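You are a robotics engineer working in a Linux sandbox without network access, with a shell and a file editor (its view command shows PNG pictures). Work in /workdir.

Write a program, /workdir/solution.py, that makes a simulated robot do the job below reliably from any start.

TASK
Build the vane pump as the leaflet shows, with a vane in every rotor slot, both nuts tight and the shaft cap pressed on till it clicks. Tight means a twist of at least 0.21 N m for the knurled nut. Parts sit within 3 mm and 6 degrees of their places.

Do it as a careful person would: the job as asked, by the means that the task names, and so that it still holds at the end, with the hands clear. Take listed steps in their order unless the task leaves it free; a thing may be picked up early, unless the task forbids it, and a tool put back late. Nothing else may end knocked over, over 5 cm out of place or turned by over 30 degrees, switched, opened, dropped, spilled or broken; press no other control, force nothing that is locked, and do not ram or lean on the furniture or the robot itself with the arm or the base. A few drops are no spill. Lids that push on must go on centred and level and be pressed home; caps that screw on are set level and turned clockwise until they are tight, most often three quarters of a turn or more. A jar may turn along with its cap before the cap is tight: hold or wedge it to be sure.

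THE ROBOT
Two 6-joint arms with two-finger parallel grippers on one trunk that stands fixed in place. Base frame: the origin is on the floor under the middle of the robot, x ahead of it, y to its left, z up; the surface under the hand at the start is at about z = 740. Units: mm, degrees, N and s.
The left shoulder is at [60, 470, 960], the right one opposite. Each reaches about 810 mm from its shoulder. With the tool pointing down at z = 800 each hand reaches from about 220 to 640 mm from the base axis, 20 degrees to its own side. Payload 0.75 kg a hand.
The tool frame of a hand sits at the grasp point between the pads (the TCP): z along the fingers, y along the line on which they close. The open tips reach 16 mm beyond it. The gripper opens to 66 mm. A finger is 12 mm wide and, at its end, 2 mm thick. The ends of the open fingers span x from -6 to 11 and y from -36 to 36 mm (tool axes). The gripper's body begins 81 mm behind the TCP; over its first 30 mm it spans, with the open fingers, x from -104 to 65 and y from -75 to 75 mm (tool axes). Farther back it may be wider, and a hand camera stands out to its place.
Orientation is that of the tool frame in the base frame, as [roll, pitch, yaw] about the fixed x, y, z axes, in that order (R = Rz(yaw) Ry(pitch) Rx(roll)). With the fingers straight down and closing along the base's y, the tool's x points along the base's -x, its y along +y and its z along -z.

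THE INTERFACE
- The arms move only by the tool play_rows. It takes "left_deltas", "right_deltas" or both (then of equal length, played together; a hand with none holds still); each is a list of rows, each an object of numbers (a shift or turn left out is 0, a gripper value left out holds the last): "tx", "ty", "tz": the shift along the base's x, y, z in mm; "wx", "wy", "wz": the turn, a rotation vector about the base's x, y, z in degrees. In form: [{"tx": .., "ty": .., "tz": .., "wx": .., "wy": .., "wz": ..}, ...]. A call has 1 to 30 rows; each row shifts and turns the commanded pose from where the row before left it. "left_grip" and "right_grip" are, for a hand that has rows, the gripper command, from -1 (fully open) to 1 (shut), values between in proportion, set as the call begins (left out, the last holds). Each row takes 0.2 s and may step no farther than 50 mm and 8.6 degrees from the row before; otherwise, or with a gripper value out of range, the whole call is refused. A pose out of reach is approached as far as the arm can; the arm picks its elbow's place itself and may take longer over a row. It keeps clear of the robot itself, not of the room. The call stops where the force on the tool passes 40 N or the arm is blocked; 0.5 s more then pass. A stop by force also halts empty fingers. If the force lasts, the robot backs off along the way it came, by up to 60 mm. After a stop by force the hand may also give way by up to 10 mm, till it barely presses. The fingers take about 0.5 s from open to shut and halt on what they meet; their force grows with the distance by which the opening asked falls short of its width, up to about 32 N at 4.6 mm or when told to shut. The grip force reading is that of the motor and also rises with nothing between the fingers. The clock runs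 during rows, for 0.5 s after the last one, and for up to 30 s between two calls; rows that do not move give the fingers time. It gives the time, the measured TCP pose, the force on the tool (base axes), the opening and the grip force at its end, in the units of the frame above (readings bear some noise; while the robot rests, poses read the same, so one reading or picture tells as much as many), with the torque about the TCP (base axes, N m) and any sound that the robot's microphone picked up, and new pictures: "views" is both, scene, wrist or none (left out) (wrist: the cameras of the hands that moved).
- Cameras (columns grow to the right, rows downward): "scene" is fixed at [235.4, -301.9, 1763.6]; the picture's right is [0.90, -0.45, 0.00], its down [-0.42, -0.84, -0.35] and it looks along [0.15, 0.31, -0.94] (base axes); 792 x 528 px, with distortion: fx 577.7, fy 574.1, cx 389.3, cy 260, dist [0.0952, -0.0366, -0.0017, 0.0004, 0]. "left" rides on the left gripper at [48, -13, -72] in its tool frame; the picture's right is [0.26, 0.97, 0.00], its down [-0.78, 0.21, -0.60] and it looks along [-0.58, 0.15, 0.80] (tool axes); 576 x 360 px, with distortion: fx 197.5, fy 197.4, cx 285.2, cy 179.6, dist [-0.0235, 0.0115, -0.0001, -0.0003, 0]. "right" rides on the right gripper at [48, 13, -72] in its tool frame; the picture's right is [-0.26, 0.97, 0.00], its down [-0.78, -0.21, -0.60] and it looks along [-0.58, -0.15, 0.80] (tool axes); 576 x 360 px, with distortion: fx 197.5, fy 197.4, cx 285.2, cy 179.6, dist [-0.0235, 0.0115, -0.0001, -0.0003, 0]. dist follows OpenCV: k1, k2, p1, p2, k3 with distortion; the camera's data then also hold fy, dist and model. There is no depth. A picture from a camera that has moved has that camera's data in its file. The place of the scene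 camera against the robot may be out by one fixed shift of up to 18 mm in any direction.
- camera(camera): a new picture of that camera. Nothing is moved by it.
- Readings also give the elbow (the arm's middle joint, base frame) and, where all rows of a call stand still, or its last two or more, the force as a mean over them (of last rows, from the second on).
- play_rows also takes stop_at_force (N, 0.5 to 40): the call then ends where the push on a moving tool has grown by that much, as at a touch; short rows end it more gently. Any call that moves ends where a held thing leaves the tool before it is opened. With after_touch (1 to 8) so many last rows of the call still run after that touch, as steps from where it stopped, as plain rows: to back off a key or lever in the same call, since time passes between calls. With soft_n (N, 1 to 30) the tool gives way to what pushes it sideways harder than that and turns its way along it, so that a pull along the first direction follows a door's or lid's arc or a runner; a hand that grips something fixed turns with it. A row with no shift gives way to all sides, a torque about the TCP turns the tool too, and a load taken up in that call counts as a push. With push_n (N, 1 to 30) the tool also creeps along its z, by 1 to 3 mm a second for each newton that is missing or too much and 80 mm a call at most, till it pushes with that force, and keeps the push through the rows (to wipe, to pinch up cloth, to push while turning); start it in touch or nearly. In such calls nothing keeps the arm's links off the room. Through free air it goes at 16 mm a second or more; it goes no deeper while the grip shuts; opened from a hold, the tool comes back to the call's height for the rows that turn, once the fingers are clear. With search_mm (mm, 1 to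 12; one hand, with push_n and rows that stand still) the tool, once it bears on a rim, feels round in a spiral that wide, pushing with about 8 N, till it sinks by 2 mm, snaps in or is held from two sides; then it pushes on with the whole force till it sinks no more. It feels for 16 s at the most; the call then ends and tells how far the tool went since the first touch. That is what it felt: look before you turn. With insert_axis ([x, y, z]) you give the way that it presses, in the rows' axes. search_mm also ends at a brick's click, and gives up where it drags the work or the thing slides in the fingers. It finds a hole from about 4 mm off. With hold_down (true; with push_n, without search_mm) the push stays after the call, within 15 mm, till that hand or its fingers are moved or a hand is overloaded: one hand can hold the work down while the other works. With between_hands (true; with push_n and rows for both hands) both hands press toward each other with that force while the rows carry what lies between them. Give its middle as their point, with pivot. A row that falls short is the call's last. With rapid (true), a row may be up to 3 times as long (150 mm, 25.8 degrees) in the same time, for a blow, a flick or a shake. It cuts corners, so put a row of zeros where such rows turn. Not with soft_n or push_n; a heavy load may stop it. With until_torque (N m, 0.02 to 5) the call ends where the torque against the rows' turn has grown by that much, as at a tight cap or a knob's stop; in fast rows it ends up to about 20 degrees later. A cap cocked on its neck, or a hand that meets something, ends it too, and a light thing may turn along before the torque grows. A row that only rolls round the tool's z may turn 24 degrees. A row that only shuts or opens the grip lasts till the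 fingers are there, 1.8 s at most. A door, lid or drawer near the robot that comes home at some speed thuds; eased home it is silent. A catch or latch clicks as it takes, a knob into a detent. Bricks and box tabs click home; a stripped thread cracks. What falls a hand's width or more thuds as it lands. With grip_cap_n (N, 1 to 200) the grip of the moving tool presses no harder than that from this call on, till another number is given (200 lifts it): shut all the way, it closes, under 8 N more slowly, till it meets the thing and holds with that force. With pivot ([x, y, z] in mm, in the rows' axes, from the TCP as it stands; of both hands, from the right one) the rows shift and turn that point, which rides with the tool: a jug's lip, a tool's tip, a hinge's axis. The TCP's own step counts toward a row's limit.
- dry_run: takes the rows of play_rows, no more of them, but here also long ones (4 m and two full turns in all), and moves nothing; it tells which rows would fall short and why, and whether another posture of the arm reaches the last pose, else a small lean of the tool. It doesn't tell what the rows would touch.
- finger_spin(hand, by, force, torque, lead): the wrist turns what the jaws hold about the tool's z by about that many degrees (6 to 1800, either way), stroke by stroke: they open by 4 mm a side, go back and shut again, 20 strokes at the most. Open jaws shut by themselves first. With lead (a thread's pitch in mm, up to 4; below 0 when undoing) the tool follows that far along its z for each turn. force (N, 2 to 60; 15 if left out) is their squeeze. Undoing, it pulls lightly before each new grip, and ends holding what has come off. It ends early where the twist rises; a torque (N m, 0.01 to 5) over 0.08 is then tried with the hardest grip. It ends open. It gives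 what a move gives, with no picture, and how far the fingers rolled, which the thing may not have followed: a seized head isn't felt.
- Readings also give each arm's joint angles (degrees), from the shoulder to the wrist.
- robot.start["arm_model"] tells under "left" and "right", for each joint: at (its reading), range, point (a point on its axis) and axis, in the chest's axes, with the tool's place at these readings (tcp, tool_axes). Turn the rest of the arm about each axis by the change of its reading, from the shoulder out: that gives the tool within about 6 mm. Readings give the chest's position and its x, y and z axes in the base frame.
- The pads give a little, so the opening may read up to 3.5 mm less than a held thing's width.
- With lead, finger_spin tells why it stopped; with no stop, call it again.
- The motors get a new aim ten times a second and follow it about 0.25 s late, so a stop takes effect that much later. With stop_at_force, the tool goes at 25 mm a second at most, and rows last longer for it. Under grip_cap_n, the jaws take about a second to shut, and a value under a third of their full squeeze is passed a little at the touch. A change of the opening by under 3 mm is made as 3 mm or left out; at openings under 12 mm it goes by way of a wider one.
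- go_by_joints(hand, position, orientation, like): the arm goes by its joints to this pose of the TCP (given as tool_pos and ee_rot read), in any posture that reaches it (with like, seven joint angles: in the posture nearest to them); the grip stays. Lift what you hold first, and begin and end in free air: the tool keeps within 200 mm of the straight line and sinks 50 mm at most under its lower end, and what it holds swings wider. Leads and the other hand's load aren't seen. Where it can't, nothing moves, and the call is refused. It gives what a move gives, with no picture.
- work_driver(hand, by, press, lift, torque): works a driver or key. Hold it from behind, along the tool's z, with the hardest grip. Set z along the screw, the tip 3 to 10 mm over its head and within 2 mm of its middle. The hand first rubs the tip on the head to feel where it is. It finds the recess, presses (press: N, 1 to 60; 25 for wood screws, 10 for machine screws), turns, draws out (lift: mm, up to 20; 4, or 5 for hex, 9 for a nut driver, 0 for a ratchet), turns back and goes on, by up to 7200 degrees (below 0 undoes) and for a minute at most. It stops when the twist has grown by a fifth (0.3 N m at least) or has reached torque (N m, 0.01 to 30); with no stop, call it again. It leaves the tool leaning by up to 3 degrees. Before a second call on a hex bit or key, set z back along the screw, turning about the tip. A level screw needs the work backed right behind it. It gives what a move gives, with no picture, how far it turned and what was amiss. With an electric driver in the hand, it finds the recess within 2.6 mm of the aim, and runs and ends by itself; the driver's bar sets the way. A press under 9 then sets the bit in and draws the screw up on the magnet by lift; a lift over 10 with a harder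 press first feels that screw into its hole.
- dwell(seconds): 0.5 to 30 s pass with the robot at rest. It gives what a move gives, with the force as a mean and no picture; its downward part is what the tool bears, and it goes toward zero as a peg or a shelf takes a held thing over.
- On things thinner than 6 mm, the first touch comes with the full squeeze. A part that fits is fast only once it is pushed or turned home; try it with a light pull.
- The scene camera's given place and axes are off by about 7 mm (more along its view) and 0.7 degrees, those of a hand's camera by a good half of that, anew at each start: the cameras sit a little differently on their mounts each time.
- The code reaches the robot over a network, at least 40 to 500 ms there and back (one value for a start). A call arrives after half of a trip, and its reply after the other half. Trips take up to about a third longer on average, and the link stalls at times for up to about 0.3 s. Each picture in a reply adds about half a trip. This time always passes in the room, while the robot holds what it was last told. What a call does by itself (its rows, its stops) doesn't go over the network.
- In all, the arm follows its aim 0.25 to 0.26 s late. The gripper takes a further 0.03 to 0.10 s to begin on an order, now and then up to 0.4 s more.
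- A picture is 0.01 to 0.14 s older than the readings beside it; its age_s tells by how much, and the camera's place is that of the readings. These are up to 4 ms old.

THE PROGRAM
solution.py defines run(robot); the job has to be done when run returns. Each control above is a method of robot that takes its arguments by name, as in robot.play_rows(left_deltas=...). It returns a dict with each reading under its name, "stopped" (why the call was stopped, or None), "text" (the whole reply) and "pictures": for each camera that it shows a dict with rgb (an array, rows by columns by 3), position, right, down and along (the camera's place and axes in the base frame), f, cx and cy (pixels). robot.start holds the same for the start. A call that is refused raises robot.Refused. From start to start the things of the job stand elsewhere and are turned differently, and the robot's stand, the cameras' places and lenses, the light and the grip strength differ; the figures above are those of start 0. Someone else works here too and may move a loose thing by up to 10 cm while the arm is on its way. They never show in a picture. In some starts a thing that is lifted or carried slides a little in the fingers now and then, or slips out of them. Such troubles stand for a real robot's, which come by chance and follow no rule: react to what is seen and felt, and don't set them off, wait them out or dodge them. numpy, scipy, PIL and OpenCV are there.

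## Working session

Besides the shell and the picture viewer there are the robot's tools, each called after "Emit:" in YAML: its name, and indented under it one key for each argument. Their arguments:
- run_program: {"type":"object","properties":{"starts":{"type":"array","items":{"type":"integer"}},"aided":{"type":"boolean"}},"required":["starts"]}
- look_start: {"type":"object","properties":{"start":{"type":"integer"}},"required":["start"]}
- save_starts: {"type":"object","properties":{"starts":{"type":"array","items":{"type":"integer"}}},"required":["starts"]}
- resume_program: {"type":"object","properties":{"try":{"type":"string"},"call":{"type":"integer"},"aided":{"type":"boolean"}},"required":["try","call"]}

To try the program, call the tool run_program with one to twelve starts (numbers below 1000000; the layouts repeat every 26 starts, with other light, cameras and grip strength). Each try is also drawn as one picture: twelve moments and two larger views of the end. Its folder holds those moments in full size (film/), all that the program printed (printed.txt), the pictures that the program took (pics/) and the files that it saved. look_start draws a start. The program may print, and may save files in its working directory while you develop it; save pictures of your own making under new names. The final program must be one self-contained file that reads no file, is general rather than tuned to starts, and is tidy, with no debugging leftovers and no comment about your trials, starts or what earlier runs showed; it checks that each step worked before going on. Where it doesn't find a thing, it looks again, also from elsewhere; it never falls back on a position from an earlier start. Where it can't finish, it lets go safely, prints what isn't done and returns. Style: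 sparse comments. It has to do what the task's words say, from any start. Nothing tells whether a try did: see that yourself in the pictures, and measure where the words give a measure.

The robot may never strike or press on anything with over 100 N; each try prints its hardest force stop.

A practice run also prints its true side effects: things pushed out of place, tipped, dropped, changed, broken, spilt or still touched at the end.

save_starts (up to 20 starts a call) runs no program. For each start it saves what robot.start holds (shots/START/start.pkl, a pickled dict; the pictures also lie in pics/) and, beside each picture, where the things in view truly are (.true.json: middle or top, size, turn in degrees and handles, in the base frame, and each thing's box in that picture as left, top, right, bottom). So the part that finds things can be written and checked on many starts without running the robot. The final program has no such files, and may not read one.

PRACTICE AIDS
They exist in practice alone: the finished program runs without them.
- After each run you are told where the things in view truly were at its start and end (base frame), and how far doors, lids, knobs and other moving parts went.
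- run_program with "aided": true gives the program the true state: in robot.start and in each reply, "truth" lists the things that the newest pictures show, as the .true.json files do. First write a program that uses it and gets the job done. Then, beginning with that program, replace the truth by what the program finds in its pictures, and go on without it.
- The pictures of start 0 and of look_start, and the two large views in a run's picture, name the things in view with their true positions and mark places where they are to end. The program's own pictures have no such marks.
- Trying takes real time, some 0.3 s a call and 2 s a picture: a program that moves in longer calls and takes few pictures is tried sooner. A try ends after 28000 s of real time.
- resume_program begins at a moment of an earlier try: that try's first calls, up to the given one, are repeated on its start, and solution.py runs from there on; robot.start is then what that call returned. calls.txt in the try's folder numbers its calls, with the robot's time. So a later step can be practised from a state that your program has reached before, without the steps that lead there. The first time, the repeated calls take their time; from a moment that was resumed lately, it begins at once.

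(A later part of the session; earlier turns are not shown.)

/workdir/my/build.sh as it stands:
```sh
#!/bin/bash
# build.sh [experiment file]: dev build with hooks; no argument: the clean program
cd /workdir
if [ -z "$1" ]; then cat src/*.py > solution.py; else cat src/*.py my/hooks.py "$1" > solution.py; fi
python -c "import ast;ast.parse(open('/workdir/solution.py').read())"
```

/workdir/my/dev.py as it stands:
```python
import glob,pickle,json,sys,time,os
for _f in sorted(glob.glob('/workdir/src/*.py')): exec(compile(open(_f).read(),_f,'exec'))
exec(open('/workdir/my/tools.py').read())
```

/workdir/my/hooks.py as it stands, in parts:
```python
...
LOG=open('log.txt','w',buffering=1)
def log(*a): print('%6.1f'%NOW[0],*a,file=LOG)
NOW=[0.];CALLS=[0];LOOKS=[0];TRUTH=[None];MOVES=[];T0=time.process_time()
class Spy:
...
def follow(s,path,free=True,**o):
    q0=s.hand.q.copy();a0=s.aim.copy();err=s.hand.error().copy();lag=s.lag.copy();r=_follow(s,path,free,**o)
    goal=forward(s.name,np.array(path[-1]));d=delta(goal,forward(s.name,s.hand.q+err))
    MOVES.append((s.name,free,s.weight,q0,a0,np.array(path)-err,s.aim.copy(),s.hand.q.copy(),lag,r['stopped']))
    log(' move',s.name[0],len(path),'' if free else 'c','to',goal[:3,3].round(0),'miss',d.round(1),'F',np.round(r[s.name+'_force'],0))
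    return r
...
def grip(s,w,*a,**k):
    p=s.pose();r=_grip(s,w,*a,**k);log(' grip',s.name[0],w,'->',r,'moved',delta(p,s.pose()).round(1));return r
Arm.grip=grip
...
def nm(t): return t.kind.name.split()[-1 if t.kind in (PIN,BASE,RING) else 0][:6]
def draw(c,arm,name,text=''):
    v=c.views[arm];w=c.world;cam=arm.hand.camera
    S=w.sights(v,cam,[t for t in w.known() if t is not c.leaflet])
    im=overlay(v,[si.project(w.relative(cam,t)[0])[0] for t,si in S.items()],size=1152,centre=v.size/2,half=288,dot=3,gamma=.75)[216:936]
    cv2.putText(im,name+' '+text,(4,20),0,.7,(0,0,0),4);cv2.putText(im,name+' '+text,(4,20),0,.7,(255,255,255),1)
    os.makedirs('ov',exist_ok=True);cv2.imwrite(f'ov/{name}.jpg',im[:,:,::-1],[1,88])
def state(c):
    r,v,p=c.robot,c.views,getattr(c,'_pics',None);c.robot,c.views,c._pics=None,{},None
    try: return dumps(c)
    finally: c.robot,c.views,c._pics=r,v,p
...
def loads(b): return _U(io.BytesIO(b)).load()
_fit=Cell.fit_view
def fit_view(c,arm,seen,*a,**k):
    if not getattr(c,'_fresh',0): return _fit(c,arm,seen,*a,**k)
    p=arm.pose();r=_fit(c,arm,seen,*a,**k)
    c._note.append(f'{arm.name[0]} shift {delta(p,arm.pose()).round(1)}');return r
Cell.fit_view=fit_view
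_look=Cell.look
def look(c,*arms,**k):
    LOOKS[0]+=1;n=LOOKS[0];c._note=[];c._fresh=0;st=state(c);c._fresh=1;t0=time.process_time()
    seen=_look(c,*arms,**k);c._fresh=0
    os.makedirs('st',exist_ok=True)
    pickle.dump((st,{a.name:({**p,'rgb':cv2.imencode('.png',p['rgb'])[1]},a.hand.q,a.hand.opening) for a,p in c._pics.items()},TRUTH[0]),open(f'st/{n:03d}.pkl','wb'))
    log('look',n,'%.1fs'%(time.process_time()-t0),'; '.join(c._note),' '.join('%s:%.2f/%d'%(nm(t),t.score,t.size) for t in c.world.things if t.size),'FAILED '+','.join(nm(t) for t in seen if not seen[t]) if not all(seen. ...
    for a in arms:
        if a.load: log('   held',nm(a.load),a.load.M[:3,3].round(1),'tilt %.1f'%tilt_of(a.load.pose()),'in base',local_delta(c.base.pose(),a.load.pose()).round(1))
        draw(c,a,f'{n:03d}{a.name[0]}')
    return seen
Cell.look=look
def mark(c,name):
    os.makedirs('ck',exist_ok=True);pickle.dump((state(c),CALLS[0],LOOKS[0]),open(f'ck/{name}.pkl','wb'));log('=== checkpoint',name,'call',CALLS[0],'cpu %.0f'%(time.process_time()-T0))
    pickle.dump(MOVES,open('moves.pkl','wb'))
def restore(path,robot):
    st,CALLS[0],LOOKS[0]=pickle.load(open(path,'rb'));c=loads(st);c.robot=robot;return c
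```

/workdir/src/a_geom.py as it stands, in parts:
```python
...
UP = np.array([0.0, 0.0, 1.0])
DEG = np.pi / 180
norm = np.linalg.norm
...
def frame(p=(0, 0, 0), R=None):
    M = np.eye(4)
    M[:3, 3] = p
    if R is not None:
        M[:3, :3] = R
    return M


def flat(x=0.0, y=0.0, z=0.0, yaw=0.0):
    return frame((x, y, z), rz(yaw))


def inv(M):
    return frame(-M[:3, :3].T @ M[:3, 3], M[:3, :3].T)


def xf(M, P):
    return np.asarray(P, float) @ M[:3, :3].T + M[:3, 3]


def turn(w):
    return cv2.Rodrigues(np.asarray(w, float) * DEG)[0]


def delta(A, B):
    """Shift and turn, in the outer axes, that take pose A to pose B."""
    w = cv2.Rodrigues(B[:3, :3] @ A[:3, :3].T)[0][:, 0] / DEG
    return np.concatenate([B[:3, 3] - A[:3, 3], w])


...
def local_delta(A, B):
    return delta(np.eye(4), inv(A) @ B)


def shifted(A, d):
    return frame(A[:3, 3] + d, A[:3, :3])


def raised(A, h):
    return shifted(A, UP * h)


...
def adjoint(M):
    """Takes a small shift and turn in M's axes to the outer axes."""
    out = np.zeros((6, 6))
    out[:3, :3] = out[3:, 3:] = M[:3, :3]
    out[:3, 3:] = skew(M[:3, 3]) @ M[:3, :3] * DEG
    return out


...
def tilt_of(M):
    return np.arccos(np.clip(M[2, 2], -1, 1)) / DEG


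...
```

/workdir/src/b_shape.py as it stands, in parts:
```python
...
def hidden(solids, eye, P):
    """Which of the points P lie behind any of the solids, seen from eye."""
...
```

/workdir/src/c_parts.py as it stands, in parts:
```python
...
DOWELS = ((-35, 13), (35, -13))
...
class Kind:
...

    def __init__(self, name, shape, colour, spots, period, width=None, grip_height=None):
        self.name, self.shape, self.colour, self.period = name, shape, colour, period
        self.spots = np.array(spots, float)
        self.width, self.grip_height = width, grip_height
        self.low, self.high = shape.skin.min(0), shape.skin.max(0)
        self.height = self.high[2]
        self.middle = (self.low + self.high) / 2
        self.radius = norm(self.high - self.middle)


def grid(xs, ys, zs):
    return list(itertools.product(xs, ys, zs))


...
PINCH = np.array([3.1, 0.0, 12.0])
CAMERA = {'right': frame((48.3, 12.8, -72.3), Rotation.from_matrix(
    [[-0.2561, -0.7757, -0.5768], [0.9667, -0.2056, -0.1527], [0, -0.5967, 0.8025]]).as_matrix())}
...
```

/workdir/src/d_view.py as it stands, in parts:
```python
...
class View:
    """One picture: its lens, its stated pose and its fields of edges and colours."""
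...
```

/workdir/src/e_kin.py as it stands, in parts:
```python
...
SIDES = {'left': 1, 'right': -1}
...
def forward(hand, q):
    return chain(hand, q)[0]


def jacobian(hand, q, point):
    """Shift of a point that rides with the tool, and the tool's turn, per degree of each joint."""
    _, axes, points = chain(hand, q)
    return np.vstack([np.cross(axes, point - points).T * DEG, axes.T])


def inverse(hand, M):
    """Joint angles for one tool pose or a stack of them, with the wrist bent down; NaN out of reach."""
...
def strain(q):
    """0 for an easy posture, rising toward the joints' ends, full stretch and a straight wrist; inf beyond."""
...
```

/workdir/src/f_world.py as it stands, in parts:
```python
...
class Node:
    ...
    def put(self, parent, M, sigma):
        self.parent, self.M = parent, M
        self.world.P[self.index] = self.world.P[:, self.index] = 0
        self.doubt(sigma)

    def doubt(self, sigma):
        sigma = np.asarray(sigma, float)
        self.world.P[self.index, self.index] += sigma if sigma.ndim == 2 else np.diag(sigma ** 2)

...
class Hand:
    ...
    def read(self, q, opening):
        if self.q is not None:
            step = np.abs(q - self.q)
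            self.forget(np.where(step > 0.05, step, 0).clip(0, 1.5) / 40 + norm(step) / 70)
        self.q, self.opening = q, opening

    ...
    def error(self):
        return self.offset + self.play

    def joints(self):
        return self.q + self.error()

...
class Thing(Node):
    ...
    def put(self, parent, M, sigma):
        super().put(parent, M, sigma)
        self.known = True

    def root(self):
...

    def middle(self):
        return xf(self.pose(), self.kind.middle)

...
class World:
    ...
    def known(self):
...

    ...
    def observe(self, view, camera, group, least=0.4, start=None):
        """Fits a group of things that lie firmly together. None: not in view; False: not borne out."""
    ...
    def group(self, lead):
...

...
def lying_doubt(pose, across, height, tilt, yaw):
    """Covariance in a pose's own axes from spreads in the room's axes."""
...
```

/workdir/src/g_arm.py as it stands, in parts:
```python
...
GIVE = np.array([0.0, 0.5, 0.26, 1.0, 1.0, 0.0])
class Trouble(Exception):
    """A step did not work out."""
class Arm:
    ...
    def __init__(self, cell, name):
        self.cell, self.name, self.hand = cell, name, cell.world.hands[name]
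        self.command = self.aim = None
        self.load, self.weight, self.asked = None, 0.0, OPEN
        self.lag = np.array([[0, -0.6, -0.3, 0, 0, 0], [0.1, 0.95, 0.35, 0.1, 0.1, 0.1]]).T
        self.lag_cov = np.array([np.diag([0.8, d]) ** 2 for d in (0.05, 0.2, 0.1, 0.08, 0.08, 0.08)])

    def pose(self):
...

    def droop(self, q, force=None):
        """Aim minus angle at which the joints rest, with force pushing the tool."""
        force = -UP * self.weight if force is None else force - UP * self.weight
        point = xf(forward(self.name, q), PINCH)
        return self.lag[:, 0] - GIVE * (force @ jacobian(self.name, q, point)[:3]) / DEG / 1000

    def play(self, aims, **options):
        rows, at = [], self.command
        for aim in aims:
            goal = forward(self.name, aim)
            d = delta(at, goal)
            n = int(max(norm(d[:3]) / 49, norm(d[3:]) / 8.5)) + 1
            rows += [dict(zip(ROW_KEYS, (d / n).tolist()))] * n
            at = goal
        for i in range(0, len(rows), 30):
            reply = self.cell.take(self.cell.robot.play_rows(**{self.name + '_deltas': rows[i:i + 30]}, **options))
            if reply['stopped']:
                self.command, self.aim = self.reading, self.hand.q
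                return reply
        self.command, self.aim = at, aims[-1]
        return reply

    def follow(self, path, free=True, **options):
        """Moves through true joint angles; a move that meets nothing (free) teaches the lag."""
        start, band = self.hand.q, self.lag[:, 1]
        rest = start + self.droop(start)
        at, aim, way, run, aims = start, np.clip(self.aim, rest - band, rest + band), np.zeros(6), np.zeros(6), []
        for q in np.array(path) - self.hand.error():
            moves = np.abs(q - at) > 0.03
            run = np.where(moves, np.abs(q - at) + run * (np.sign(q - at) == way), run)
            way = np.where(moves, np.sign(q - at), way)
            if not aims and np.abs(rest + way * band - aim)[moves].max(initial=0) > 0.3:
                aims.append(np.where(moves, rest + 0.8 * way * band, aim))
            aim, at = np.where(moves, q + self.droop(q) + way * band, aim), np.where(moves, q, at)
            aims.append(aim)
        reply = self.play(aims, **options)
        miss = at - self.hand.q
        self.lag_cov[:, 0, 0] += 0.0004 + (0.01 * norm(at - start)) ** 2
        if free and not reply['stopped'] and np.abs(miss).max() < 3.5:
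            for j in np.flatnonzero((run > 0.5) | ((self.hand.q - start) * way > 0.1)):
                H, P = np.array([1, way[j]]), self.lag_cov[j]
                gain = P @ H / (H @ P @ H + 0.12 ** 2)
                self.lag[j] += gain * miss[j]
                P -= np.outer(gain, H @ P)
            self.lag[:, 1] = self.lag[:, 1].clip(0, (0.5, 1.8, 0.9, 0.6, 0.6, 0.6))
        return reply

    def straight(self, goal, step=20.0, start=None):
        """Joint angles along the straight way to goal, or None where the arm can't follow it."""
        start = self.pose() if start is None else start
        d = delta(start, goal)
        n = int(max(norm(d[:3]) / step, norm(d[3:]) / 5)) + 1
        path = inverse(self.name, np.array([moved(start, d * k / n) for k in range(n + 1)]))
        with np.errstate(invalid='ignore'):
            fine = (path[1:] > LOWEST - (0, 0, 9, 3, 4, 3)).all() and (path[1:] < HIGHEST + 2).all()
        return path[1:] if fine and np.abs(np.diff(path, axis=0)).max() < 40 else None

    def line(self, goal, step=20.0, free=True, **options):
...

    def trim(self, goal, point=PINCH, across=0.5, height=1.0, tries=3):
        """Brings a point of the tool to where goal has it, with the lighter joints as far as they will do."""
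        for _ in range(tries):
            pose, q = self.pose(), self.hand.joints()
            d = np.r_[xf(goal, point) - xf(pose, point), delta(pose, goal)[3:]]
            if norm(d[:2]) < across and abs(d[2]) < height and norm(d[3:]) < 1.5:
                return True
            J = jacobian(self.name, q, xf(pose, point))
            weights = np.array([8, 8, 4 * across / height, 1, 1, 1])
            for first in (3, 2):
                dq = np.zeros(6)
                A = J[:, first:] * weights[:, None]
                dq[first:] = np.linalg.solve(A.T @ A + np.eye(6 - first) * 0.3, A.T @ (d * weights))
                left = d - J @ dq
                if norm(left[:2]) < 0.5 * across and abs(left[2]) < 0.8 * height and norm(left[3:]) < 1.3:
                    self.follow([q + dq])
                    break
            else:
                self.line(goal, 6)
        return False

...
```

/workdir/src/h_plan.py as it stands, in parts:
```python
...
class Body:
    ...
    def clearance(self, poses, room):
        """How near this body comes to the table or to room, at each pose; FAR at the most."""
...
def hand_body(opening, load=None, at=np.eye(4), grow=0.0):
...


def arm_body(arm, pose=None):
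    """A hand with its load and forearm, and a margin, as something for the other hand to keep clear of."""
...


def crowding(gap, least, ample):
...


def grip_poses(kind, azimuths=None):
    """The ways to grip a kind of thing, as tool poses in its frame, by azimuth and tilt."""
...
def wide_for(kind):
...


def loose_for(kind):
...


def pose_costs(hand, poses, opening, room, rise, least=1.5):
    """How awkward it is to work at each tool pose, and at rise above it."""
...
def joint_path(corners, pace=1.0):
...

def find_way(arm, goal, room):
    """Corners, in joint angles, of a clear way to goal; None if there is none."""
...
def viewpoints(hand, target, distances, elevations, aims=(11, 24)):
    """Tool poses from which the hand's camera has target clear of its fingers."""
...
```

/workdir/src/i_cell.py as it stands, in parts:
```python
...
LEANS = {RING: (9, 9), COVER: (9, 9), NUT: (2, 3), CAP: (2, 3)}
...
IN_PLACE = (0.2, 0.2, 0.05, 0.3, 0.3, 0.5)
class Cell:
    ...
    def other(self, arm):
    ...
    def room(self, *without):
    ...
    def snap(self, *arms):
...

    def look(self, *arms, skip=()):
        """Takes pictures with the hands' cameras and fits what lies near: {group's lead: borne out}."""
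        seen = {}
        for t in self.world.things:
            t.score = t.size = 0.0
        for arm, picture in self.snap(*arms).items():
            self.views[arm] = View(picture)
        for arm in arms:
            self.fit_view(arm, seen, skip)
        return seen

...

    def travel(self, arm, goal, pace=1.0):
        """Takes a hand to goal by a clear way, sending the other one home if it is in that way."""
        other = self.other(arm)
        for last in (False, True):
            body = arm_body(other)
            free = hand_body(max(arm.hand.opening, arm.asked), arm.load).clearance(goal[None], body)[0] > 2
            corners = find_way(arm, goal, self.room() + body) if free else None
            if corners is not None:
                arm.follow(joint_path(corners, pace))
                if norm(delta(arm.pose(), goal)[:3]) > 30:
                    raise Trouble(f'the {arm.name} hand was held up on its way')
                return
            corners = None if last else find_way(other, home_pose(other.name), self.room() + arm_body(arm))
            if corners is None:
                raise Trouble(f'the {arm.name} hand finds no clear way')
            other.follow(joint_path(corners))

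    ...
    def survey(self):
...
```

```bash
cd /tmp/w; cat > an4.py <<'E'
exec(open('/workdir/my/dev.py').read())
R=pickle.load(open('/workdir/runs/012_start0/noise.pkl','rb'))
T0=R[0][2]
import itertools as it
for tag,g in it.groupby(R,key=lambda r:r[0]):
    g=list(g);D=np.array([delta(T0,r[2]) for r in g])
    if tag.startswith('z15'):
        print(tag,'up',D[0::2].mean(0),'sd',D[0::2].std(0),'\n   dn',D[1::2].mean(0),'sd',D[1::2].std(0), 'dt %.1f'%(g[-1][5]-g[-2][5]))
        print('   x',D[1::2,0].round(1),'y',D[1::2,1].round(1))
    else:
        print(tag);
        for k,n in enumerate('xyz'): print('  ',n,' '.join('%.1f'%v for v in D[:,k]))
        print('   w',' '.join('%.1f'%v for v in norm(D[:,3:],axis=1)))
E
python an4.py
```

```text
w
   x 0.0
   y 0.0
   z 0.0
   w 0.0
still
   x 0.1 0.2 0.3 0.4
   y 0.0 0.1 0.2 0.2
   z 0.0 0.0 0.0 0.0
   w 0.1 0.1 0.1 0.1
tiny
   x 0.4 0.5 0.5 0.5 0.6 0.6 0.7 0.7
   y 0.3 0.3 0.3 0.3 0.3 0.4 0.4 0.4
   z 0.0 0.0 -0.1 -0.1 -0.1 -0.2 -0.2 -0.2
   w 0.1 0.1 0.1 0.1 0.1 0.2 0.2 0.2
tiny5
   x 0.8 0.8 0.9 0.9 1.3 1.3
   y 0.5 0.5 0.5 0.5 0.5 0.5
   z -0.3 -0.4 -0.5 -0.6 -0.7 -0.8
   w 0.2 0.2 0.2 0.2 0.2 0.2
x.3
   x 1.4 1.4 1.5 1.5 2.7 3.2 3.3 3.3 3.3 3.4 4.6 5.0 5.1 5.1 5.1 5.0 5.0 5.0 4.9 5.0 5.0 4.2 4.0 3.5
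   y 0.5 0.5 0.5 0.5 0.1 0.4 0.3 0.2 0.2 0.3 0.2 0.0 0.0 0.0 0.0 0.0 0.0 0.0 0.0 -0.1 -0.1 0.4 0.3 0.0
   z -0.9 -0.9 -0.9 -1.0 -1.0 -0.7 -0.9 -1.0 -1.0 -0.9 -0.7 -0.7 -0.7 -0.7 -0.8 -0.9 -1.0 -1.1 -1.2 -1.2 -1.2 -1.5 -2.0 -2.6
   w 0.2 0.2 0.2 0.2 0.3 0.5 0.5 0.5 0.5 0.5 0.6 0.6 0.6 0.6 0.6 0.6 0.6 0.6 0.6 0.5 0.5 0.5 0.5 0.4
y.3
   x 3.4 3.3 3.3 2.3 2.3 2.3 2.2 2.2 2.5 2.2 2.1 2.6 2.6 2.6 2.5 2.5 2.4 2.4 2.4 2.1 2.0 1.9 2.0 2.0
   y -0.2 -0.2 -0.2 0.9 0.9 1.0 1.2 1.2 1.2 1.6 2.0 2.1 2.3 2.4 2.3 2.3 2.3 2.3 2.3 2.3 2.2 2.1 2.3 2.2
   z -2.9 -3.0 -3.1 -3.3 -3.3 -3.3 -3.2 -3.2 -2.0 -1.9 -1.9 -1.2 -1.0 -1.0 -1.1 -1.2 -1.3 -1.4 -1.5 -2.4 -2.5 -2.7 -2.8 -2.9
   w 0.4 0.4 0.4 0.4 0.4 0.4 0.4 0.4 0.4 0.4 0.4 0.4 0.4 0.4 0.4 0.4 0.4 0.4 0.4 0.4 0.4 0.4 0.5 0.5
z15 up [-0.96 -2.71 -3.94 -0.9   0.48  0.09] sd [0.84 0.96 1.74 0.18 0.15 0.06] 
   dn [ 1.25  0.5  -3.11  0.12 -0.33  0.24] sd [0.49 0.48 0.88 0.1  0.07 0.07] dt 0.9
   x [1.7 1.9 0.8 1.5 0.6 1.8 0.8 0.9] y [ 1.1  1.1  0.3  0.7 -0.2  0.9  0.   0.1]
z15slow up [ 0.04 -1.84  0.5  -0.71  0.31  0.09] sd [0.43 0.43 1.2  0.11 0.09 0.04] 
   dn [ 2.65  1.69  1.55  0.43 -0.6   0.27] sd [0.38 0.5  0.94 0.08 0.08 0.05] dt 1.7
   x [2.2 2.3 2.6 2.5 3.4 2.6 3.1 2.5] y [1.4 1.1 1.5 1.4 2.7 1.6 2.3 1.5]
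z15tail up [-0.3  -2.    0.81 -0.68  0.29  0.02] sd [0.55 0.44 0.88 0.06 0.04 0.09] 
   dn [ 2.02  1.4   1.62  0.41 -0.58  0.17] sd [0.47 0.36 0.64 0.04 0.06 0.08] dt 1.5
   x [2.1 2.5 2.7 2.4 1.8 1.6 1.2 1.9] y [0.6 1.2 1.5 1.5 1.6 1.6 1.3 1.9]
z15stop up [-0.3  -1.55  2.2  -0.63  0.25  0.11] sd [0.6  0.42 1.02 0.05 0.08 0.07] 
   dn [ 2.35  1.97  3.18  0.5  -0.64  0.24] sd [0.64 0.8  1.38 0.11 0.09 0.03] dt 1.3
   x [2.7 2.6 1.6 1.6 3.4 2.2] y [3.  2.7 1.7 1.2 2.4 0.8]
```

```bash
cd /tmp/w; cat > an2.py <<'E'
exec(open('/workdir/my/dev.py').read())
for j in (1,2,3,4,5):
  C=[]
  for s in (0,3,11):
    M=pickle.load(open(f'/workdir/runs/011_start{s}/moves.pkl','rb'))
    for h in SIDES:
        X=[];Y=[]
        for i,(name,free,w,q0,a0,path,aim,q,lag,st) in enumerate(M):
            if name!=h: continue
            p=np.vstack([q0,path]);d=np.diff(p[:,j])
            way=np.sign(d[-1]);run=0
            for x in d[::-1]:
                if np.sign(x)!=way: break
                run+=abs(x)
            if run<1.5: continue
            L=jacobian(name,q,xf(forward(name,q),(0,0,-150)))[2,j]/DEG/1000
            X.append([1,way,L,d[-1]]);Y.append((aim-q)[j])
        X=np.array(X);Y=np.array(Y);R=np.diag([0,0,.003,0.0])
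        c=np.linalg.solve(X.T@X+R,X.T@Y)
        C.append([*c,np.std(Y-X@c),X[:,2].mean(),X[:,2].std()])
  C=np.array(C);print(j,'mean',C.mean(0),'sd',C.std(0))
  if j<3: print(C)
E
python an2.py; cd /workdir; for s in 3 11; do grep -c FAILED runs/011_start$s/log.txt; grep look runs/011_start$s/log.txt | awk 'NR>13 && NR<30' | cut -c8-170; done
```

```text
1 mean [ 0.7   0.91  3.65  0.02  0.18 -0.49  0.09] sd [0.51 0.13 1.02 0.09 0.04 0.02 0.01]
[[ 1.62  1.05  5.46 -0.1   0.25 -0.48  0.1 ]
 [ 0.56  0.87  3.4   0.14  0.17 -0.5   0.1 ]
 [ 0.75  0.95  3.59 -0.04  0.17 -0.49  0.09]
 [ 0.7   0.83  3.34  0.05  0.18 -0.49  0.1 ]
 [ 0.72  0.69  4.06  0.11  0.17 -0.46  0.09]
 [-0.14  1.05  2.02 -0.08  0.13 -0.52  0.08]]
2 mean [ 0.09  0.41  1.81  0.06  0.29 -0.29  0.02] sd [0.55 0.17 2.2  0.06 0.05 0.   0.  ]
[[ 0.63  0.56  3.84 -0.02  0.35 -0.29  0.02]
 [-0.76  0.56 -1.04  0.09  0.32 -0.29  0.03]
 [ 0.05  0.53  2.07  0.04  0.21 -0.29  0.02]
 [ 0.38  0.35  3.69  0.07  0.33 -0.29  0.02]
 [-0.46  0.09 -1.34  0.17  0.3  -0.28  0.02]
 [ 0.72  0.38  3.63  0.01  0.23 -0.3   0.02]]
3 mean [-0.02  0.15  2.22  0.06  0.23 -0.    0.02] sd [0.07 0.15 0.96 0.05 0.07 0.   0.  ]
4 mean [-0.04  0.16 -1.06  0.05  0.22 -0.01  0.01] sd [0.11 0.09 2.05 0.03 0.03 0.   0.  ]
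5 mean [-0.04  0.17  0.    0.02  0.29  0.    0.  ] sd [0.07 0.11 0.   0.03 0.08 0.   0.  ]
32
look 14 0.2s l shift [-0.4 -0.7  4.5 -0.4  0.3 -0.4] body:0.84/221 board:0.46/27 cover:0.49/175 nut:0.85/30 FAILED tray
look 15 0.1s l shift [ 2.3  2.   3.3 -0.6 -0.6 -0.2] body:0.80/193 cover:0.78/114 
look 16 0.1s l shift [-0.7  1.6 -1.3  0.2  0.7  0.5] body:0.79/242 nut:0.53/26 FAILED board,tray,cover
look 17 0.1s l shift [-1.6 -0.1 -2.8  0.5  0.2 -0.4] body:0.79/188 cover:0.85/125 nut:0.58/36 FAILED board,tray
look 18 0.2s l shift [ 1.1  3.5 -2.3  0.7  0.3  0.9] body:0.70/230 board:0.45/372 cover:0.57/66 nut:0.76/32 bronze:0.30/155 steel:0.47/91 FAILED tray
look 19 0.2s l shift [ 0.  -1.2 -1.7  0.  -0.2 -0.3] body:0.67/235 board:0.54/254 cover:0.70/58 bronze:0.43/114 FAILED tray
look 20 0.2s l shift [ 1.7  4.3 -1.7  0.6  0.6  0.5] body:0.72/193 board:0.50/349 cover:0.78/50 bronze:0.55/125 steel:0.56/79 FAILED tray
look 21 0.2s l shift [-1.5 -0.6 -3.4  0.5 -0.6  0.2] body:0.68/226 board:0.47/117 cover:0.61/53 bronze:0.51/49 steel:0.47/32 FAILED tray
look 22 0.2s l shift [ 3.6  1.7  1.  -0.3 -0.2  0.4] body:0.67/232 board:0.73/135 cover:0.79/110 nut:0.76/21 bronze:0.79/67 steel:0.77/163 FAILED tray
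look 23 0.2s l shift [-1.5 -1.   3.6 -0.3  0.  -0.2] body:0.82/208 board:0.51/49 cover:0.61/157 steel:0.41/16 FAILED tray
look 24 0.2s l shift [ 1.8  3.  -1.4 -0.1  0.1  0.3] body:0.69/244 board:0.72/267 cover:0.80/77 nut:0.48/9 bronze:0.81/167 steel:0.73/113 FAILED tray
look 25 0.2s l shift [ 1.6 -2.8  3.7 -0.4 -0.8 -0.3] body:0.66/70 board:0.80/289 ring:0.70/28 cover:0.84/171 bronze:0.88/150 steel:0.69/179 
look 26 0.2s l shift [-0.3 -0.   0.7 -0.1  0.3  0.2] board:0.73/366 ring:0.60/128 cover:0.89/53 bronze:0.85/170 steel:0.77/134 FAILED body
look 27 0.2s l shift [ 2.4 -3.3  2.8 -0.6 -0.6  0.2] body:0.51/10 board:0.80/301 ring:0.53/40 cover:0.95/32 bronze:0.80/239 steel:0.76/64 
look 28 0.2s l shift [ 3.5 -2.1  4.  -1.1 -1.  -0.3] body:0.59/96 board:0.63/425 ring:0.62/34 cover:0.76/76 bronze:0.80/49 steel:0.78/122 
look 29 0.2s l shift [-0.  -0.9  0.6  0.  -0.1 -0. ] body:0.57/126 board:0.70/242 ring:0.52/102 cover:0.82/94 bronze:0.88/138 steel:0.78/155 
31
look 14 0.1s l shift [-5.  -1.4 -2.6 -0.4  1.5 -0.4] body:0.76/206 nut:0.66/34 FAILED cover
look 15 0.2s l shift [ 4.2  6.3  7.   0.7 -0.9  0.9] body:0.77/216 tray:0.66/105 cover:0.53/52 nut:0.64/31 pin:0.61/12 pin:0.66/16 shaft:0.57/38 rotor:0.41/77 FAIL
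look 16 0.1s l shift [ 0.1  2.4  1.7  0.2 -0.  -0.5] body:0.86/199 tray:0.87/75 cover:0.72/101 nut:0.75/30 pin:0.62/19 pin:0.85/9 FAILED board
look 17 0.2s l shift [ 0.1 -0.2  1.3 -0.1 -0.  -0.1] body:0.86/238 tray:0.72/42 ring:0.85/26 cover:0.61/49 nut:0.73/34 FAILED board
look 18 0.2s l shift [ 3.1  3.   1.7  0.1 -0.1  0.7] body:0.73/226 tray:0.62/103 ring:0.80/111 cover:0.63/92 nut:0.85/17 pin:0.44/21 pin:0.54/23 shaft:0.54/27 roto
look 19 0.2s l shift [ 4.9  2.9  3.1  1.  -0.5 -0.1] body:0.56/253 board:0.51/349 cover:0.54/53 bronze:0.46/127 steel:0.51/57 FAILED tray,ring
look 20 0.2s l shift [ 1.4  0.6 -0.  -0.2  0.   0.5] body:0.69/229 cover:0.66/71 FAILED board,tray
look 21 0.2s l shift [-0.2 -0.1  0.5  0.4 -0.5  0.6] body:0.72/232 tray:0.74/71 board:0.64/81 ring:0.74/161 cover:0.42/93 nut:0.56/49 pin:0.39/28 pin:0.48/20 steel
look 22 0.2s l shift [-0.1 -0.2  1.8 -0.3 -0.1 -0.1] body:0.78/257 tray:0.76/42 cover:0.74/122 nut:0.84/50 pin:0.67/15 pin:0.48/12 shaft:0.59/25 rotor:0.55/45 FAIL
look 23 0.2s l shift [ 1.3  1.3  1.  -0.3 -0.1 -0.1] body:0.76/276 tray:0.65/97 cover:0.69/166 nut:0.84/40 pin:0.73/13 pin:0.69/13 shaft:0.51/25 rotor:0.52/38 vane
look 24 0.2s l shift [ 0.9  1.  -0.2 -0.1 -0.   0.3] body:0.77/233 tray:0.50/117 cover:0.70/102 pin:0.62/10 pin:0.81/4 vane:0.55/16 vane:0.60/14 vane:0.47/13 vane:
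look 25 0.2s l shift [-1.5  2.   5.4  0.4 -0.1 -0.1] board:0.77/380 ring:0.52/81 cover:0.58/172 bronze:0.94/121 steel:0.82/174 FAILED body
look 26 0.2s l shift [-0.6  1.6  3.2 -0.   0.1 -0.1] board:0.74/318 ring:0.50/102 bronze:0.93/136 steel:0.85/153 FAILED body
look 27 0.2s l shift [-0.8  0.4  4.2 -0.3  0.6  0.2] body:0.50/21 board:0.87/347 bronze:0.78/156 steel:0.80/105 FAILED cover
look 28 0.2s l shift [-0.5 -0.3  3.6 -0.4 -0.1  0.2] body:0.57/109 board:0.71/296 ring:0.67/20 bronze:0.87/109 steel:0.81/134 
look 29 0.1s l shift [-0.5  0.6  2.  -0.   0.  -0.1] board:0.74/288 bronze:0.85/115 steel:0.89/122 
```

```bash
cd /workdir; python - <<'E'
import re
s=open('src/g_arm.py').read()
s=s.replace("""        self.lag = np.array([[0, -0.6, -0.3, 0, 0, 0], [0.1, 0.95, 0.35, 0.1, 0.1, 0.1]]).T
        self.lag_cov = np.array([np.diag([0.8, d]) ** 2 for d in (0.05, 0.2, 0.1, 0.08, 0.08, 0.08)])
""","""        self.lag = np.array([[0, -1.1, -0.43, 0, 0, 0], [0.08, 0.92, 0.45, 0.2, 0.2, 0.2], [0, 3.6, 0, 0, 0, 0]]).T
        self.lag_cov = np.array([np.diag(d) ** 2 for d in [(0.03, 0.03, 0), (0.3, 0.12, 1), (0.2, 0.1, 0)] + [(0.06, 0.06, 0)] * 3])
""")
a=s.index("    def droop(");b=s.index("    def play(")
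s=s[:a]+'''    def stretch(self, q):
        return jacobian(self.name, q, xf(forward(self.name, q), (0, 0, -150)))[2, 1] / DEG / 1000 + 0.49

    def droop(self, q, push=0.0):
        """Aim minus angle at which the joints rest while the tool presses down with push."""
        levers = jacobian(self.name, q, xf(forward(self.name, q), PINCH))[2] / DEG / 1000
        return self.lag[:, 0] + self.lag[:, 2] * self.stretch(q) + GIVE * levers * (self.weight - push)

'''+s[b:]
a=s.index("    def follow(");b=s.index("    def straight(")
s=s[:a]+'''    def follow(self, path, free=True, push=0.0, **options):
        """Moves through true joint angles; a move that meets nothing (free) teaches the lag."""
        start, band = self.hand.q, self.lag[:, 1]
        rest = start + self.droop(start, push)
        at, aim, way, run, aims = start, np.clip(self.aim, rest - band, rest + band), np.zeros(6), np.zeros(6), []
        for q in np.array(path) - self.hand.error():
            moves = np.abs(q - at) > 0.03
            run = np.where(moves, np.abs(q - at) + run * (np.sign(q - at) == way), run)
            way = np.where(moves, np.sign(q - at), way)
            if not aims and np.abs(rest + way * band - aim)[moves].max(initial=0) > 0.3:
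                aims.append(np.where(moves, rest + 0.8 * way * band, aim))
            aim, at = np.where(moves, q + self.droop(q, push) + way * band, aim), np.where(moves, q, at)
            aims.append(aim)
        reply = self.play(aims, **options)
        miss = at - self.hand.q
        self.lag_cov[1:3, 0, 0] += 0.0004 + (0.002 * norm((at - start)[:3])) ** 2
        if free and not reply['stopped'] and np.abs(miss).max() < 3.5:
            for j in np.flatnonzero((run > 0.8) | ((self.hand.q - start) * way > 0.25)):
                H, P = np.array([1, way[j], self.stretch(at)]), self.lag_cov[j]
                gain = P @ H / (H @ P @ H + (0.12, 0.13, 0.22, 0.22, 0.22, 0.25)[j] ** 2)
                self.lag[j] += gain * miss[j]
                P -= np.outer(gain, H @ P)
            self.lag[:, 1] = self.lag[:, 1].clip(0, (0.5, 1.8, 0.9, 0.6, 0.6, 0.6))
        return reply

'''+s[b:]
s=s.replace("def trim(self, goal, point=PINCH, across=0.5, height=1.0, tries=3):","def trim(self, goal, point=PINCH, across=0.6, height=1.5, tries=3):")
s+='''
    def hold(self, thing):
        """Notes that the shut fingers have squared the thing up and carry it."""
        M = inv(self.pose()) @ thing.pose()
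        y = M[1, :3]
        if thing.kind.period == 180 or abs(y[2]) > 0.7:
            face = np.eye(3)[np.argmax(np.abs(y))] * np.sign(y[np.argmax(np.abs(y))])
        else:
            face = np.r_[y[:2] / norm(y[:2]), 0]
        M = frame(PINCH, turn(np.cross(M[:3, :3] @ face, (0, 1, 0)) / DEG)) @ frame(-PINCH) @ M
        M[1, 3] -= xf(M, thing.kind.middle)[1]
        thing.put(self.hand, M, pinch_doubt(M, 1.0, 2.5))
        self.load, self.weight = thing, thing.kind.weight
        self.lag_cov[1:3, 0, 0] += (0.1 * self.weight) ** 2

    def drop(self):
        self.lag_cov[1:3, 0, 0] += (0.1 * self.weight) ** 2
        self.load, self.weight = None, 0.0


def pinch_doubt(M, slide, pivot):
    """Covariance of a thing, at M in the tool, that may slide and pivot between the pads."""
    A = adjoint(inv(M) @ frame(PINCH))
    return A @ np.diag([slide, 0.3 * slide, slide, 0.35 * pivot, pivot, 0.35 * pivot]) ** 2 @ A.T
'''
open('src/g_arm.py','w').write(s)

s=open('src/c_parts.py').read()
s=s.replace("period, width=None, grip_height=None):","period, width=None, grip_height=None, weight=0.0):").replace("self.width, self.grip_height = width, grip_height","self.width, self.grip_height, self.weight = width, grip_height, weight")
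open('src/c_parts.py','w').write(s)

s=open('src/i_cell.py').read()
a=s.index("    def look(");b=s.index("    def travel(")
s=s[:a]+'''    def look(self, arms, *focus):
        """Takes pictures with the hands' cameras and fits the things in focus, the loads and what lies near."""
        for t in self.world.things:
            t.score = t.size = 0.0
        loads = [arm.load for arm in self.arms.values() if arm.load]
        for load in loads:
            load.doubt(pinch_doubt(load.M, 0.2, 0.5))
        for arm, picture in self.snap(*arms).items():
            self.views[arm] = View(picture)
        for arm in arms:
            self.fit_view(arm, [t.root() for t in focus], loads)

    def fit_view(self, arm, focus, loads):
        view, camera = self.views[arm], arm.hand.camera
        rays = {t: camera.pose()[:3, 3] - t.middle() for t in self.world.known()
                if t.root() is t and t is not self.leaflet and t not in focus + loads}
        near = [t for t, ray in rays.items() if norm(ray) < min(180 + t.kind.radius, 2.2 * ray[2])]
        for lead in focus + loads + near:
            self.world.observe(view, camera, self.world.group(lead), 0.62 if lead in near else 0.42)

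'''+s[b:]
open('src/i_cell.py','w').write(s)

s=open('my/hooks.py').read()
a=s.index("_fit=Cell.fit_view");b=s.index("def mark(")
s=s[:a]+'''_fit=Cell.fit_view
def fit_view(c,arm,*a,**k):
    if not getattr(c,'_fresh',0): return _fit(c,arm,*a,**k)
    p=arm.pose();r=_fit(c,arm,*a,**k)
    c._note.append(f'{arm.name[0]}{S(delta(p,arm.pose())[:3])}');return r
Cell.fit_view=fit_view
_look=Cell.look
def look(c,arms,*focus,**k):
    LOOKS[0]+=1;n=LOOKS[0];c._note=[];c._fresh=0;st=state(c);c._fresh=1;t0=time.process_time()
    seen=_look(c,arms,*focus,**k);c._fresh=0
    os.makedirs('st',exist_ok=True)
    pickle.dump((st,{a.name:({**p,'rgb':cv2.imencode('.png',p['rgb'])[1]},a.hand.q,a.hand.opening) for a,p in c._pics.items()},TRUTH[0],[c.world.things.index(t) for t in focus]),open(f'st/{n:03d}.pkl','wb'))
    show=list(dict.fromkeys([t.root() for t in focus]+list(focus)+[a.load for a in c.arms.values() if a.load]))
    log('look',n,' '.join(c._note),' '.join('%s:%.2f/%d'%(nm(t),t.score,t.size) for t in show),*['held %s t%.1f inB %s'%(S(a.load.M[:3,3]),tilt_of(a.load.pose()),S(local_delta(c.base.pose(),a.load.pose())[[0,1,2,5]])) for a in c.arms.values() if a.load])
    for a in arms: draw(c,a,f'{n:03d}{a.name[0]}')
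    return seen
Cell.look=look
'''+s[b:]
s=s.replace("def log(*a)","def S(v,n=1): return '['+' '.join(('%.*f'%(n,x)).replace('-0.0','0').replace('.0','') if n==1 else '%.*f'%(n,x) for x in v)+']'\ndef log(*a)")
s=s.replace("""log(' move',s.name[0],len(path),'' if free else 'c','to',goal[:3,3].round(0),'miss',d.round(1),'F',np.round(r[s.name+'_force'],0))""",
"""log(' mv',s.name[0],len(path),('' if free else 'c')+(' p%g'%o['push'] if o.get('push') else ''),S(goal[:3,3],0),'miss',S(d[:3]),'%.1f'%norm(d[3:]),'Fz %.0f'%r[s.name+'_force'][2])""")
s=s.replace("log(' grip',s.name[0],w,'->',r,'moved',delta(p,s.pose()).round(1))","log(' grip',s.name[0],w,'->',r,S(delta(p,s.pose())[:3]))")
open('my/hooks.py','w').write(s)
E
cat > src/j_hands.py <<'E'
# ---------------------------------------------------------------- picking and fitting

def approach_way(pose):
    """The direction nearest to straight up that keeps a thing midway between the fingers."""
    way = UP - pose[:3, 1] * pose[2, 1]
    return way / norm(way)


class Fitter(Cell):
    def place_costs(self, arm, thing, seat, rise, grips):
        return pose_costs(arm.name, self.base.pose() @ seat @ grips, loose_for(thing.kind), self.room(thing), rise)

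    def plan(self, thing, seat, rise, former=None):
        """The arm, the grip and the turn of the seat with which a thing is best picked and put in its place."""
        grips, best = grip_poses(thing.kind), (np.inf,)
        for arm in self.arms.values():
            cost = pose_costs(arm.name, thing.pose() @ grips, wide_for(thing.kind), self.room(thing), 45)
            if (cost == np.inf).all():
                continue
            place = self.place_costs(arm, thing, seat, rise, grips)
            cost += place.min(0)
            if former and former[0] is arm:
                cost -= 0.3 * (np.abs(grips - former[1]).max((2, 3)) < 1e-6)
            a, t = np.unravel_index(cost.argmin(), cost.shape)
            if cost[a, t] < best[0]:
                best = cost[a, t], arm, grips[a, t], seat @ grips[place[:, t].argmin(), t] @ inv(grips[a, t])
        if best[0] == np.inf:
            raise Trouble(f'no hand can take the {thing.kind.name} to its place')
        return best[1:]

    def over(self, thing, grip, height):
        pose = thing.pose() @ grip
        return shifted(pose, approach_way(pose) * height)

    def pick(self, thing, seat, rise):
        """Picks a thing up for its seat: (arm, the seat turned to suit the grip)."""
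        kind, plan = thing.kind, None
        clear = kind.height - kind.grip_height + 4
        for _ in range(4):
            former, plan = plan, self.plan(thing, seat, rise, plan)
            arm, grip, turned = plan
            if former and former[0] is arm and norm(delta(arm.pose(), self.over(thing, grip, clear + 30))) < 25:
                break
            self.travel(arm, self.over(thing, grip, clear + 30))
            thing.root().doubt(lying_doubt(thing.root().pose(), 3, *(LEANS.get(kind, (0, 0))), 1.5 * bool(thing.root().kind.period)) / 2)
            self.look([arm], thing)
            if thing.score < 0.45:
                raise Trouble(f'the {kind.name} is not where it was')
        arm.grip(wide_for(kind), 2)
        arm.line(self.over(thing, grip, clear), 10)
        self.look([arm], thing)
        arm.trim(self.over(thing, grip, clear), across=1.2, height=4)
        arm.line(self.over(thing, grip, 1), 8)
        self.look([arm], thing)
        arm.trim(self.over(thing, grip, 0.5), across=1.0, height=1.5)
        if not -3.8 < arm.grip(0, 4) - kind.width < 1.8:
            raise Trouble(f'the fingers missed the {kind.name}')
        arm.hold(thing)
        self.look([arm], *([thing.parent] if isinstance(thing.parent, Thing) else []))
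        arm.line(raised(arm.pose(), 40), 8)
        self.look([arm])
        return arm, turned

    def watch(self, worker, target, poses):
        """Brings the other hand's camera to where it sees target from another side than the worker's does."""
        arm = self.other(worker)
        views = np.r_[arm.pose()[None], viewpoints(arm.name, target, (135, 175, 230), (12, 25, 40, 55))]
        eyes = views[:, :3, 3] + views[:, :3, :3] @ CAMERA[arm.name][:3, 3]
        rays = (eyes - target) / norm(eyes - target, axis=1)[:, None]
        own = xf(poses[0], CAMERA[worker.name][:3, 3]) - target
        q = inverse(arm.name, views)
        cost = (strain(q) + 1.5 * (rays[:, :2] @ own[:2] / norm(own[:2])) ** 2 + norm(eyes - target, axis=1) / 150
                + 0.8 * (rays[:, 2] - 0.45) ** 2 + np.nan_to_num(np.abs(q - arm.hand.joints())).max(1) / 500)
        C = xf(inv(arm.hand.camera.pose()), target)
        cost[0] += -0.25 if abs(C[0]) < 0.7 * C[2] and -0.6 * C[2] < C[1] < 0.15 * C[2] else np.inf
        busy = sum((arm_body(worker, pose) for pose in poses), self.room())
        screens = hand_body(worker.hand.opening, None, poses[0]).solids
        marks = target + np.array(grid((-12, 12), (-12, 12), (-3, 5)))
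        order = np.argsort(cost)[:min((cost < np.inf).sum(), 150)]
        cost[order] += 2 * crowding(hand_body(arm.hand.opening).clearance(views[order], busy), 8, 25)
        cost[order] += [2 * hidden(screens, eyes[i], marks).mean() for i in order]
        for i in sorted(order, key=lambda i: cost[i])[:4]:
            corners = find_way(arm, views[i], self.room() + arm_body(worker)) if cost[i] < np.inf else None
            if corners is not None:
                if i:
                    arm.follow(joint_path(corners))
                return [worker, arm]
        return [worker]

    def above(self, arm, seat, height):
        """Tool pose that has the load at a height above its seat."""
        return self.base.pose() @ raised(seat, height) @ inv(arm.load.M)

    def offset(self, thing, seat):
        return local_delta(self.base.pose() @ seat, thing.pose())

    def line_up(self, arm, seat, entry):
        """Brings the load to just above where it enters, and returns the hands that watch it."""
        thing = arm.load
        self.travel(arm, self.above(arm, seat, entry + 28))
        self.look([arm], self.base)
        eyes = self.watch(arm, xf(self.base.pose() @ seat, UP * entry),
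                          [self.above(arm, seat, h) for h in (entry + 3, 0, entry + 40)])
        self.look(eyes, self.base)
        arm.line(self.above(arm, seat, entry + 10), 8)
        self.look(eyes, self.base)
        arm.line(self.above(arm, seat, entry + 3.5), 4)
        for _ in range(3):
            self.look(eyes, self.base)
            off = self.offset(thing, seat)
            if norm(off[:2]) < 0.6 and norm(off[3:]) < 1.5 and abs(off[2] - entry - 3) < 2.5:
                break
            arm.trim(self.above(arm, seat, entry + 3), arm.load.M[:3, 3], 0.6, 2)
        return eyes

    def lower(self, arm, seat, eyes, end=0.0):
        thing = arm.load
        stalls = 0
        while stalls < 3:
            height = self.offset(thing, seat)[2]
            arm.line(self.above(arm, seat, max(height - 8, end - 4)), 3, free=False, push=1.5 * stalls)
            log('   off', S(self.offset(thing, seat)))
            self.look(eyes, self.base)
            log('   off', S(self.offset(thing, seat)))
            stalls = stalls + 1 if height - self.offset(thing, seat)[2] < 1.5 else 0
        return self.offset(thing, seat)[2] < end + 2

    def let_go(self, arm, seat, eyes):
        thing = arm.load
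        off = self.offset(thing, seat)
        arm.drop()
        arm.line(arm.pose(), free=False)
        arm.grip(loose_for(thing.kind))
        thing.put(self.base, seat, (0.3, 0.3, 1 + abs(off[2]) / 2, 0.5, 0.5, 1.5 * bool(thing.kind.period)))
        arm.line(raised(arm.pose(), thing.kind.height - thing.kind.grip_height + 25), 8)
        self.look(eyes, self.base, thing)
        log('   seated', S(self.offset(thing, seat)))

    def fit(self, thing, seat, entry):
        arm, seat = self.pick(thing, seat, entry + 28)
        eyes = self.line_up(arm, seat, entry)
        self.lower(arm, seat, eyes)
        self.let_go(arm, seat, eyes)


E
cat > /tmp/w/pl.py <<'E'
exec(open('/workdir/my/dev.py').read())
exec(open('/workdir/my/hooks.py').read())
c=restore('/workdir/runs/011_start0/ck/end.pkl',None);c.__class__=Fitter
for t,seat,e in ((c.pins[0],flat(*DOWELS[0],-16),16),(c.pins[1],flat(*DOWELS[1],-16),16),(c.bronze,flat(),61.5),(c.shaft,flat(z=-22),30),(c.rotor,flat(z=8),64),(c.ring,flat(z=8),53.5)):
    t0=time.time();a,g,s=c.plan(t,seat,e+28);P=t.pose()@g;Q=c.base.pose()@s@g
    print(nm(t),a.name,'pick',S(inverse(a.name,P),0),'place',S(inverse(a.name,Q),0),'tilt',round(180-tilt_of(P)),'%.1fs'%(time.time()-t0))
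    t.put(c.base,s,IN_PLACE)
E
cd /tmp/w; python pl.py
```

```text
pin right pick [36 51 79 -82 38 -68] place [37 55 63 68 44 84] tilt 55 0.2s
pin right pick [22 53 56 -4 57 16] place [48 48 59 -5 58 22] tilt 15 0.3s
bronze left pick [20 38 100 54 39 -106] place [39 53 60 35 50 -71] tilt 34 0.0s
shaft right pick [17 39 79 1 36 -2] place [48 46 60 1 49 -2] tilt 25 0.2s
rotor right pick [22 43 84 -46 46 96] place [40 51 61 35 49 -68] tilt 35 0.1s
ring left pick [30 45 85 21 71 39] place [39 51 61 35 51 110] tilt 27 0.0s
```

```bash
cd /workdir; cat > my/x1.py <<'E'
def run(robot):
    c=Fitter(Spy(robot));c.survey();mark(c,'survey')
    try:
        for n,t,seat,e in (('pin1',c.pins[1],flat(*DOWELS[1],-16),16),('pin0',c.pins[0],flat(*DOWELS[0],-16),16),('bronze',c.bronze,flat(),61.5),('shaft',c.shaft,flat(z=-22),30)):
            c.fit(t,seat,e);mark(c,n)
    except Exception: log(traceback.format_exc());mark(c,'fail')
E
my/build.sh my/x1.py
```

```text
(no output)
```

Emit:
run_program:
  starts: [0]
  aided: true

```text
start 0: the program ran to its end; ended at 36 s after 17 calls; force stops 0; side effects: none; picture: runs/013_start0/film.png
truly, at the start (base frame, mm): bronze wear plate middle [473.0, 201.0, 762.0], turned -84.0 degrees; cam ring middle [378.0, 190.0, 756.0], turned 20.0 degrees; steel port plate middle [576.0, 212.0, 762.0], turned -84.0 degrees; pump cover middle [380.0, 310.0, 755.0], turned 52.0 degrees; dowel pin middle [640.0, -207.0, 778.0], turned -101.0 degrees; dowel pin middle [632.0, -246.0, 778.0], turned -101.0 degrees; pump shaft middle [623.0, -295.0, 791.0], turned -101.0 degrees; slotted rotor middle [604.0, -363.0, 777.0], turned -101.0 degrees; pump vane middle [559.0, -192.0, 770.0], turned -11.0 degrees;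 pump vane middle [553.0, -227.0, 770.0], turned -11.0 degrees; pump vane middle [546.0, -262.0, 770.0], turned -11.0 degrees; pump vane middle [539.0, -298.0, 770.0], turned -11.0 degrees; pump vane middle [532.0, -333.0, 770.0], turned -11.0 degrees; pump vane middle [525.0, -368.0, 770.0], turned -11.0 degrees; knurled nut middle [455.0, -332.0, 751.0], turned -14.0 degrees; knurled nut middle [432.0, -153.0, 751.0], turned -11.0 degrees
truly, at the end (base frame, mm): bronze wear plate middle [473.0, 201.0, 762.0], turned -84.0 degrees; cam ring middle [378.0, 190.0, 756.0], turned 20.0 degrees; steel port plate middle [576.0, 212.0, 762.0], turned -84.0 degrees; pump cover middle [380.0, 310.0, 755.0], turned 52.0 degrees; dowel pin middle [640.0, -207.0, 778.0], turned -101.0 degrees; dowel pin middle [632.0, -246.0, 778.0], turned -101.0 degrees; pump shaft middle [623.0, -295.0, 791.0], turned -101.0 degrees; slotted rotor middle [604.0, -363.0, 777.0], turned -101.0 degrees; pump vane middle [559.0, -192.0, 770.0], turned -11.0 degrees; pump vane middle [525.0, -368.0, 770.0], turned -11.0 degrees; knurled nut middle [432.0, -153.0, 751.0], turned -11.0 degrees; shaft cap middle [317.0, -160.0, 748.0], turned -73.0 degrees; pump parts holder middle [584.0, -288.0, 753.0], turned -101.0 degrees; leaflet middle [806.0, 41.0, 873.0], turned -92.0 degrees; ribbed board middle [518.0, 271.0, 749.0], turned -84.0 degrees
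```

```bash
cd /workdir; cut -c1-200 runs/013_start0/log.txt | tail -22
```

```text
  13.6  grip l 66.0 -> 66.0 [-0.2 0 -0.1]
  16.4  grip l 22 -> 21.8 [-0.6 -1.4 0]
  18.8  grip l 66.0 -> 65.8 [0 0 0]
  23.1  mv r 17  [300 -400 1000] miss [0.3 0.6 2.9] 0.4 Fz 1
  24.6  grip r 66.0 -> 66.0 [-0.2 0.1 0]
  27.3  grip r 22 -> 21.9 [0.1 0.1 -0.2]
  30.2  grip r 66.0 -> 66.0 [-0.6 1.1 -0.2]
  30.2 === checkpoint survey call 15 cpu 2
  35.1  mv r 19  [643 -233 858] miss [1.4 -1.6 -2.9] 0.3 Fz 3
  36.0 look 1 r[0 0 0] tray:0.00/0 pin:0.00/0
  36.0 Traceback (most recent call last):
  File "solution.py", line 1570, in run
    c.fit(t,seat,e);mark(c,n)
    ~~~~~^^^^^^^^^^
  File "solution.py", line 1478, in fit
    arm, seat = self.pick(thing, seat, entry + 28)
                ~~~~~~~~~^^^^^^^^^^^^^^^^^^^^^^^^^
  File "solution.py", line 1386, in pick
    raise Trouble(f'the {kind.name} is not where it was')
<run_path>.Trouble: the dowel pin is not where it was

  36.0 === checkpoint fail call 17 cpu 3
```

View /workdir/runs/013_start0/ov/001r.jpg

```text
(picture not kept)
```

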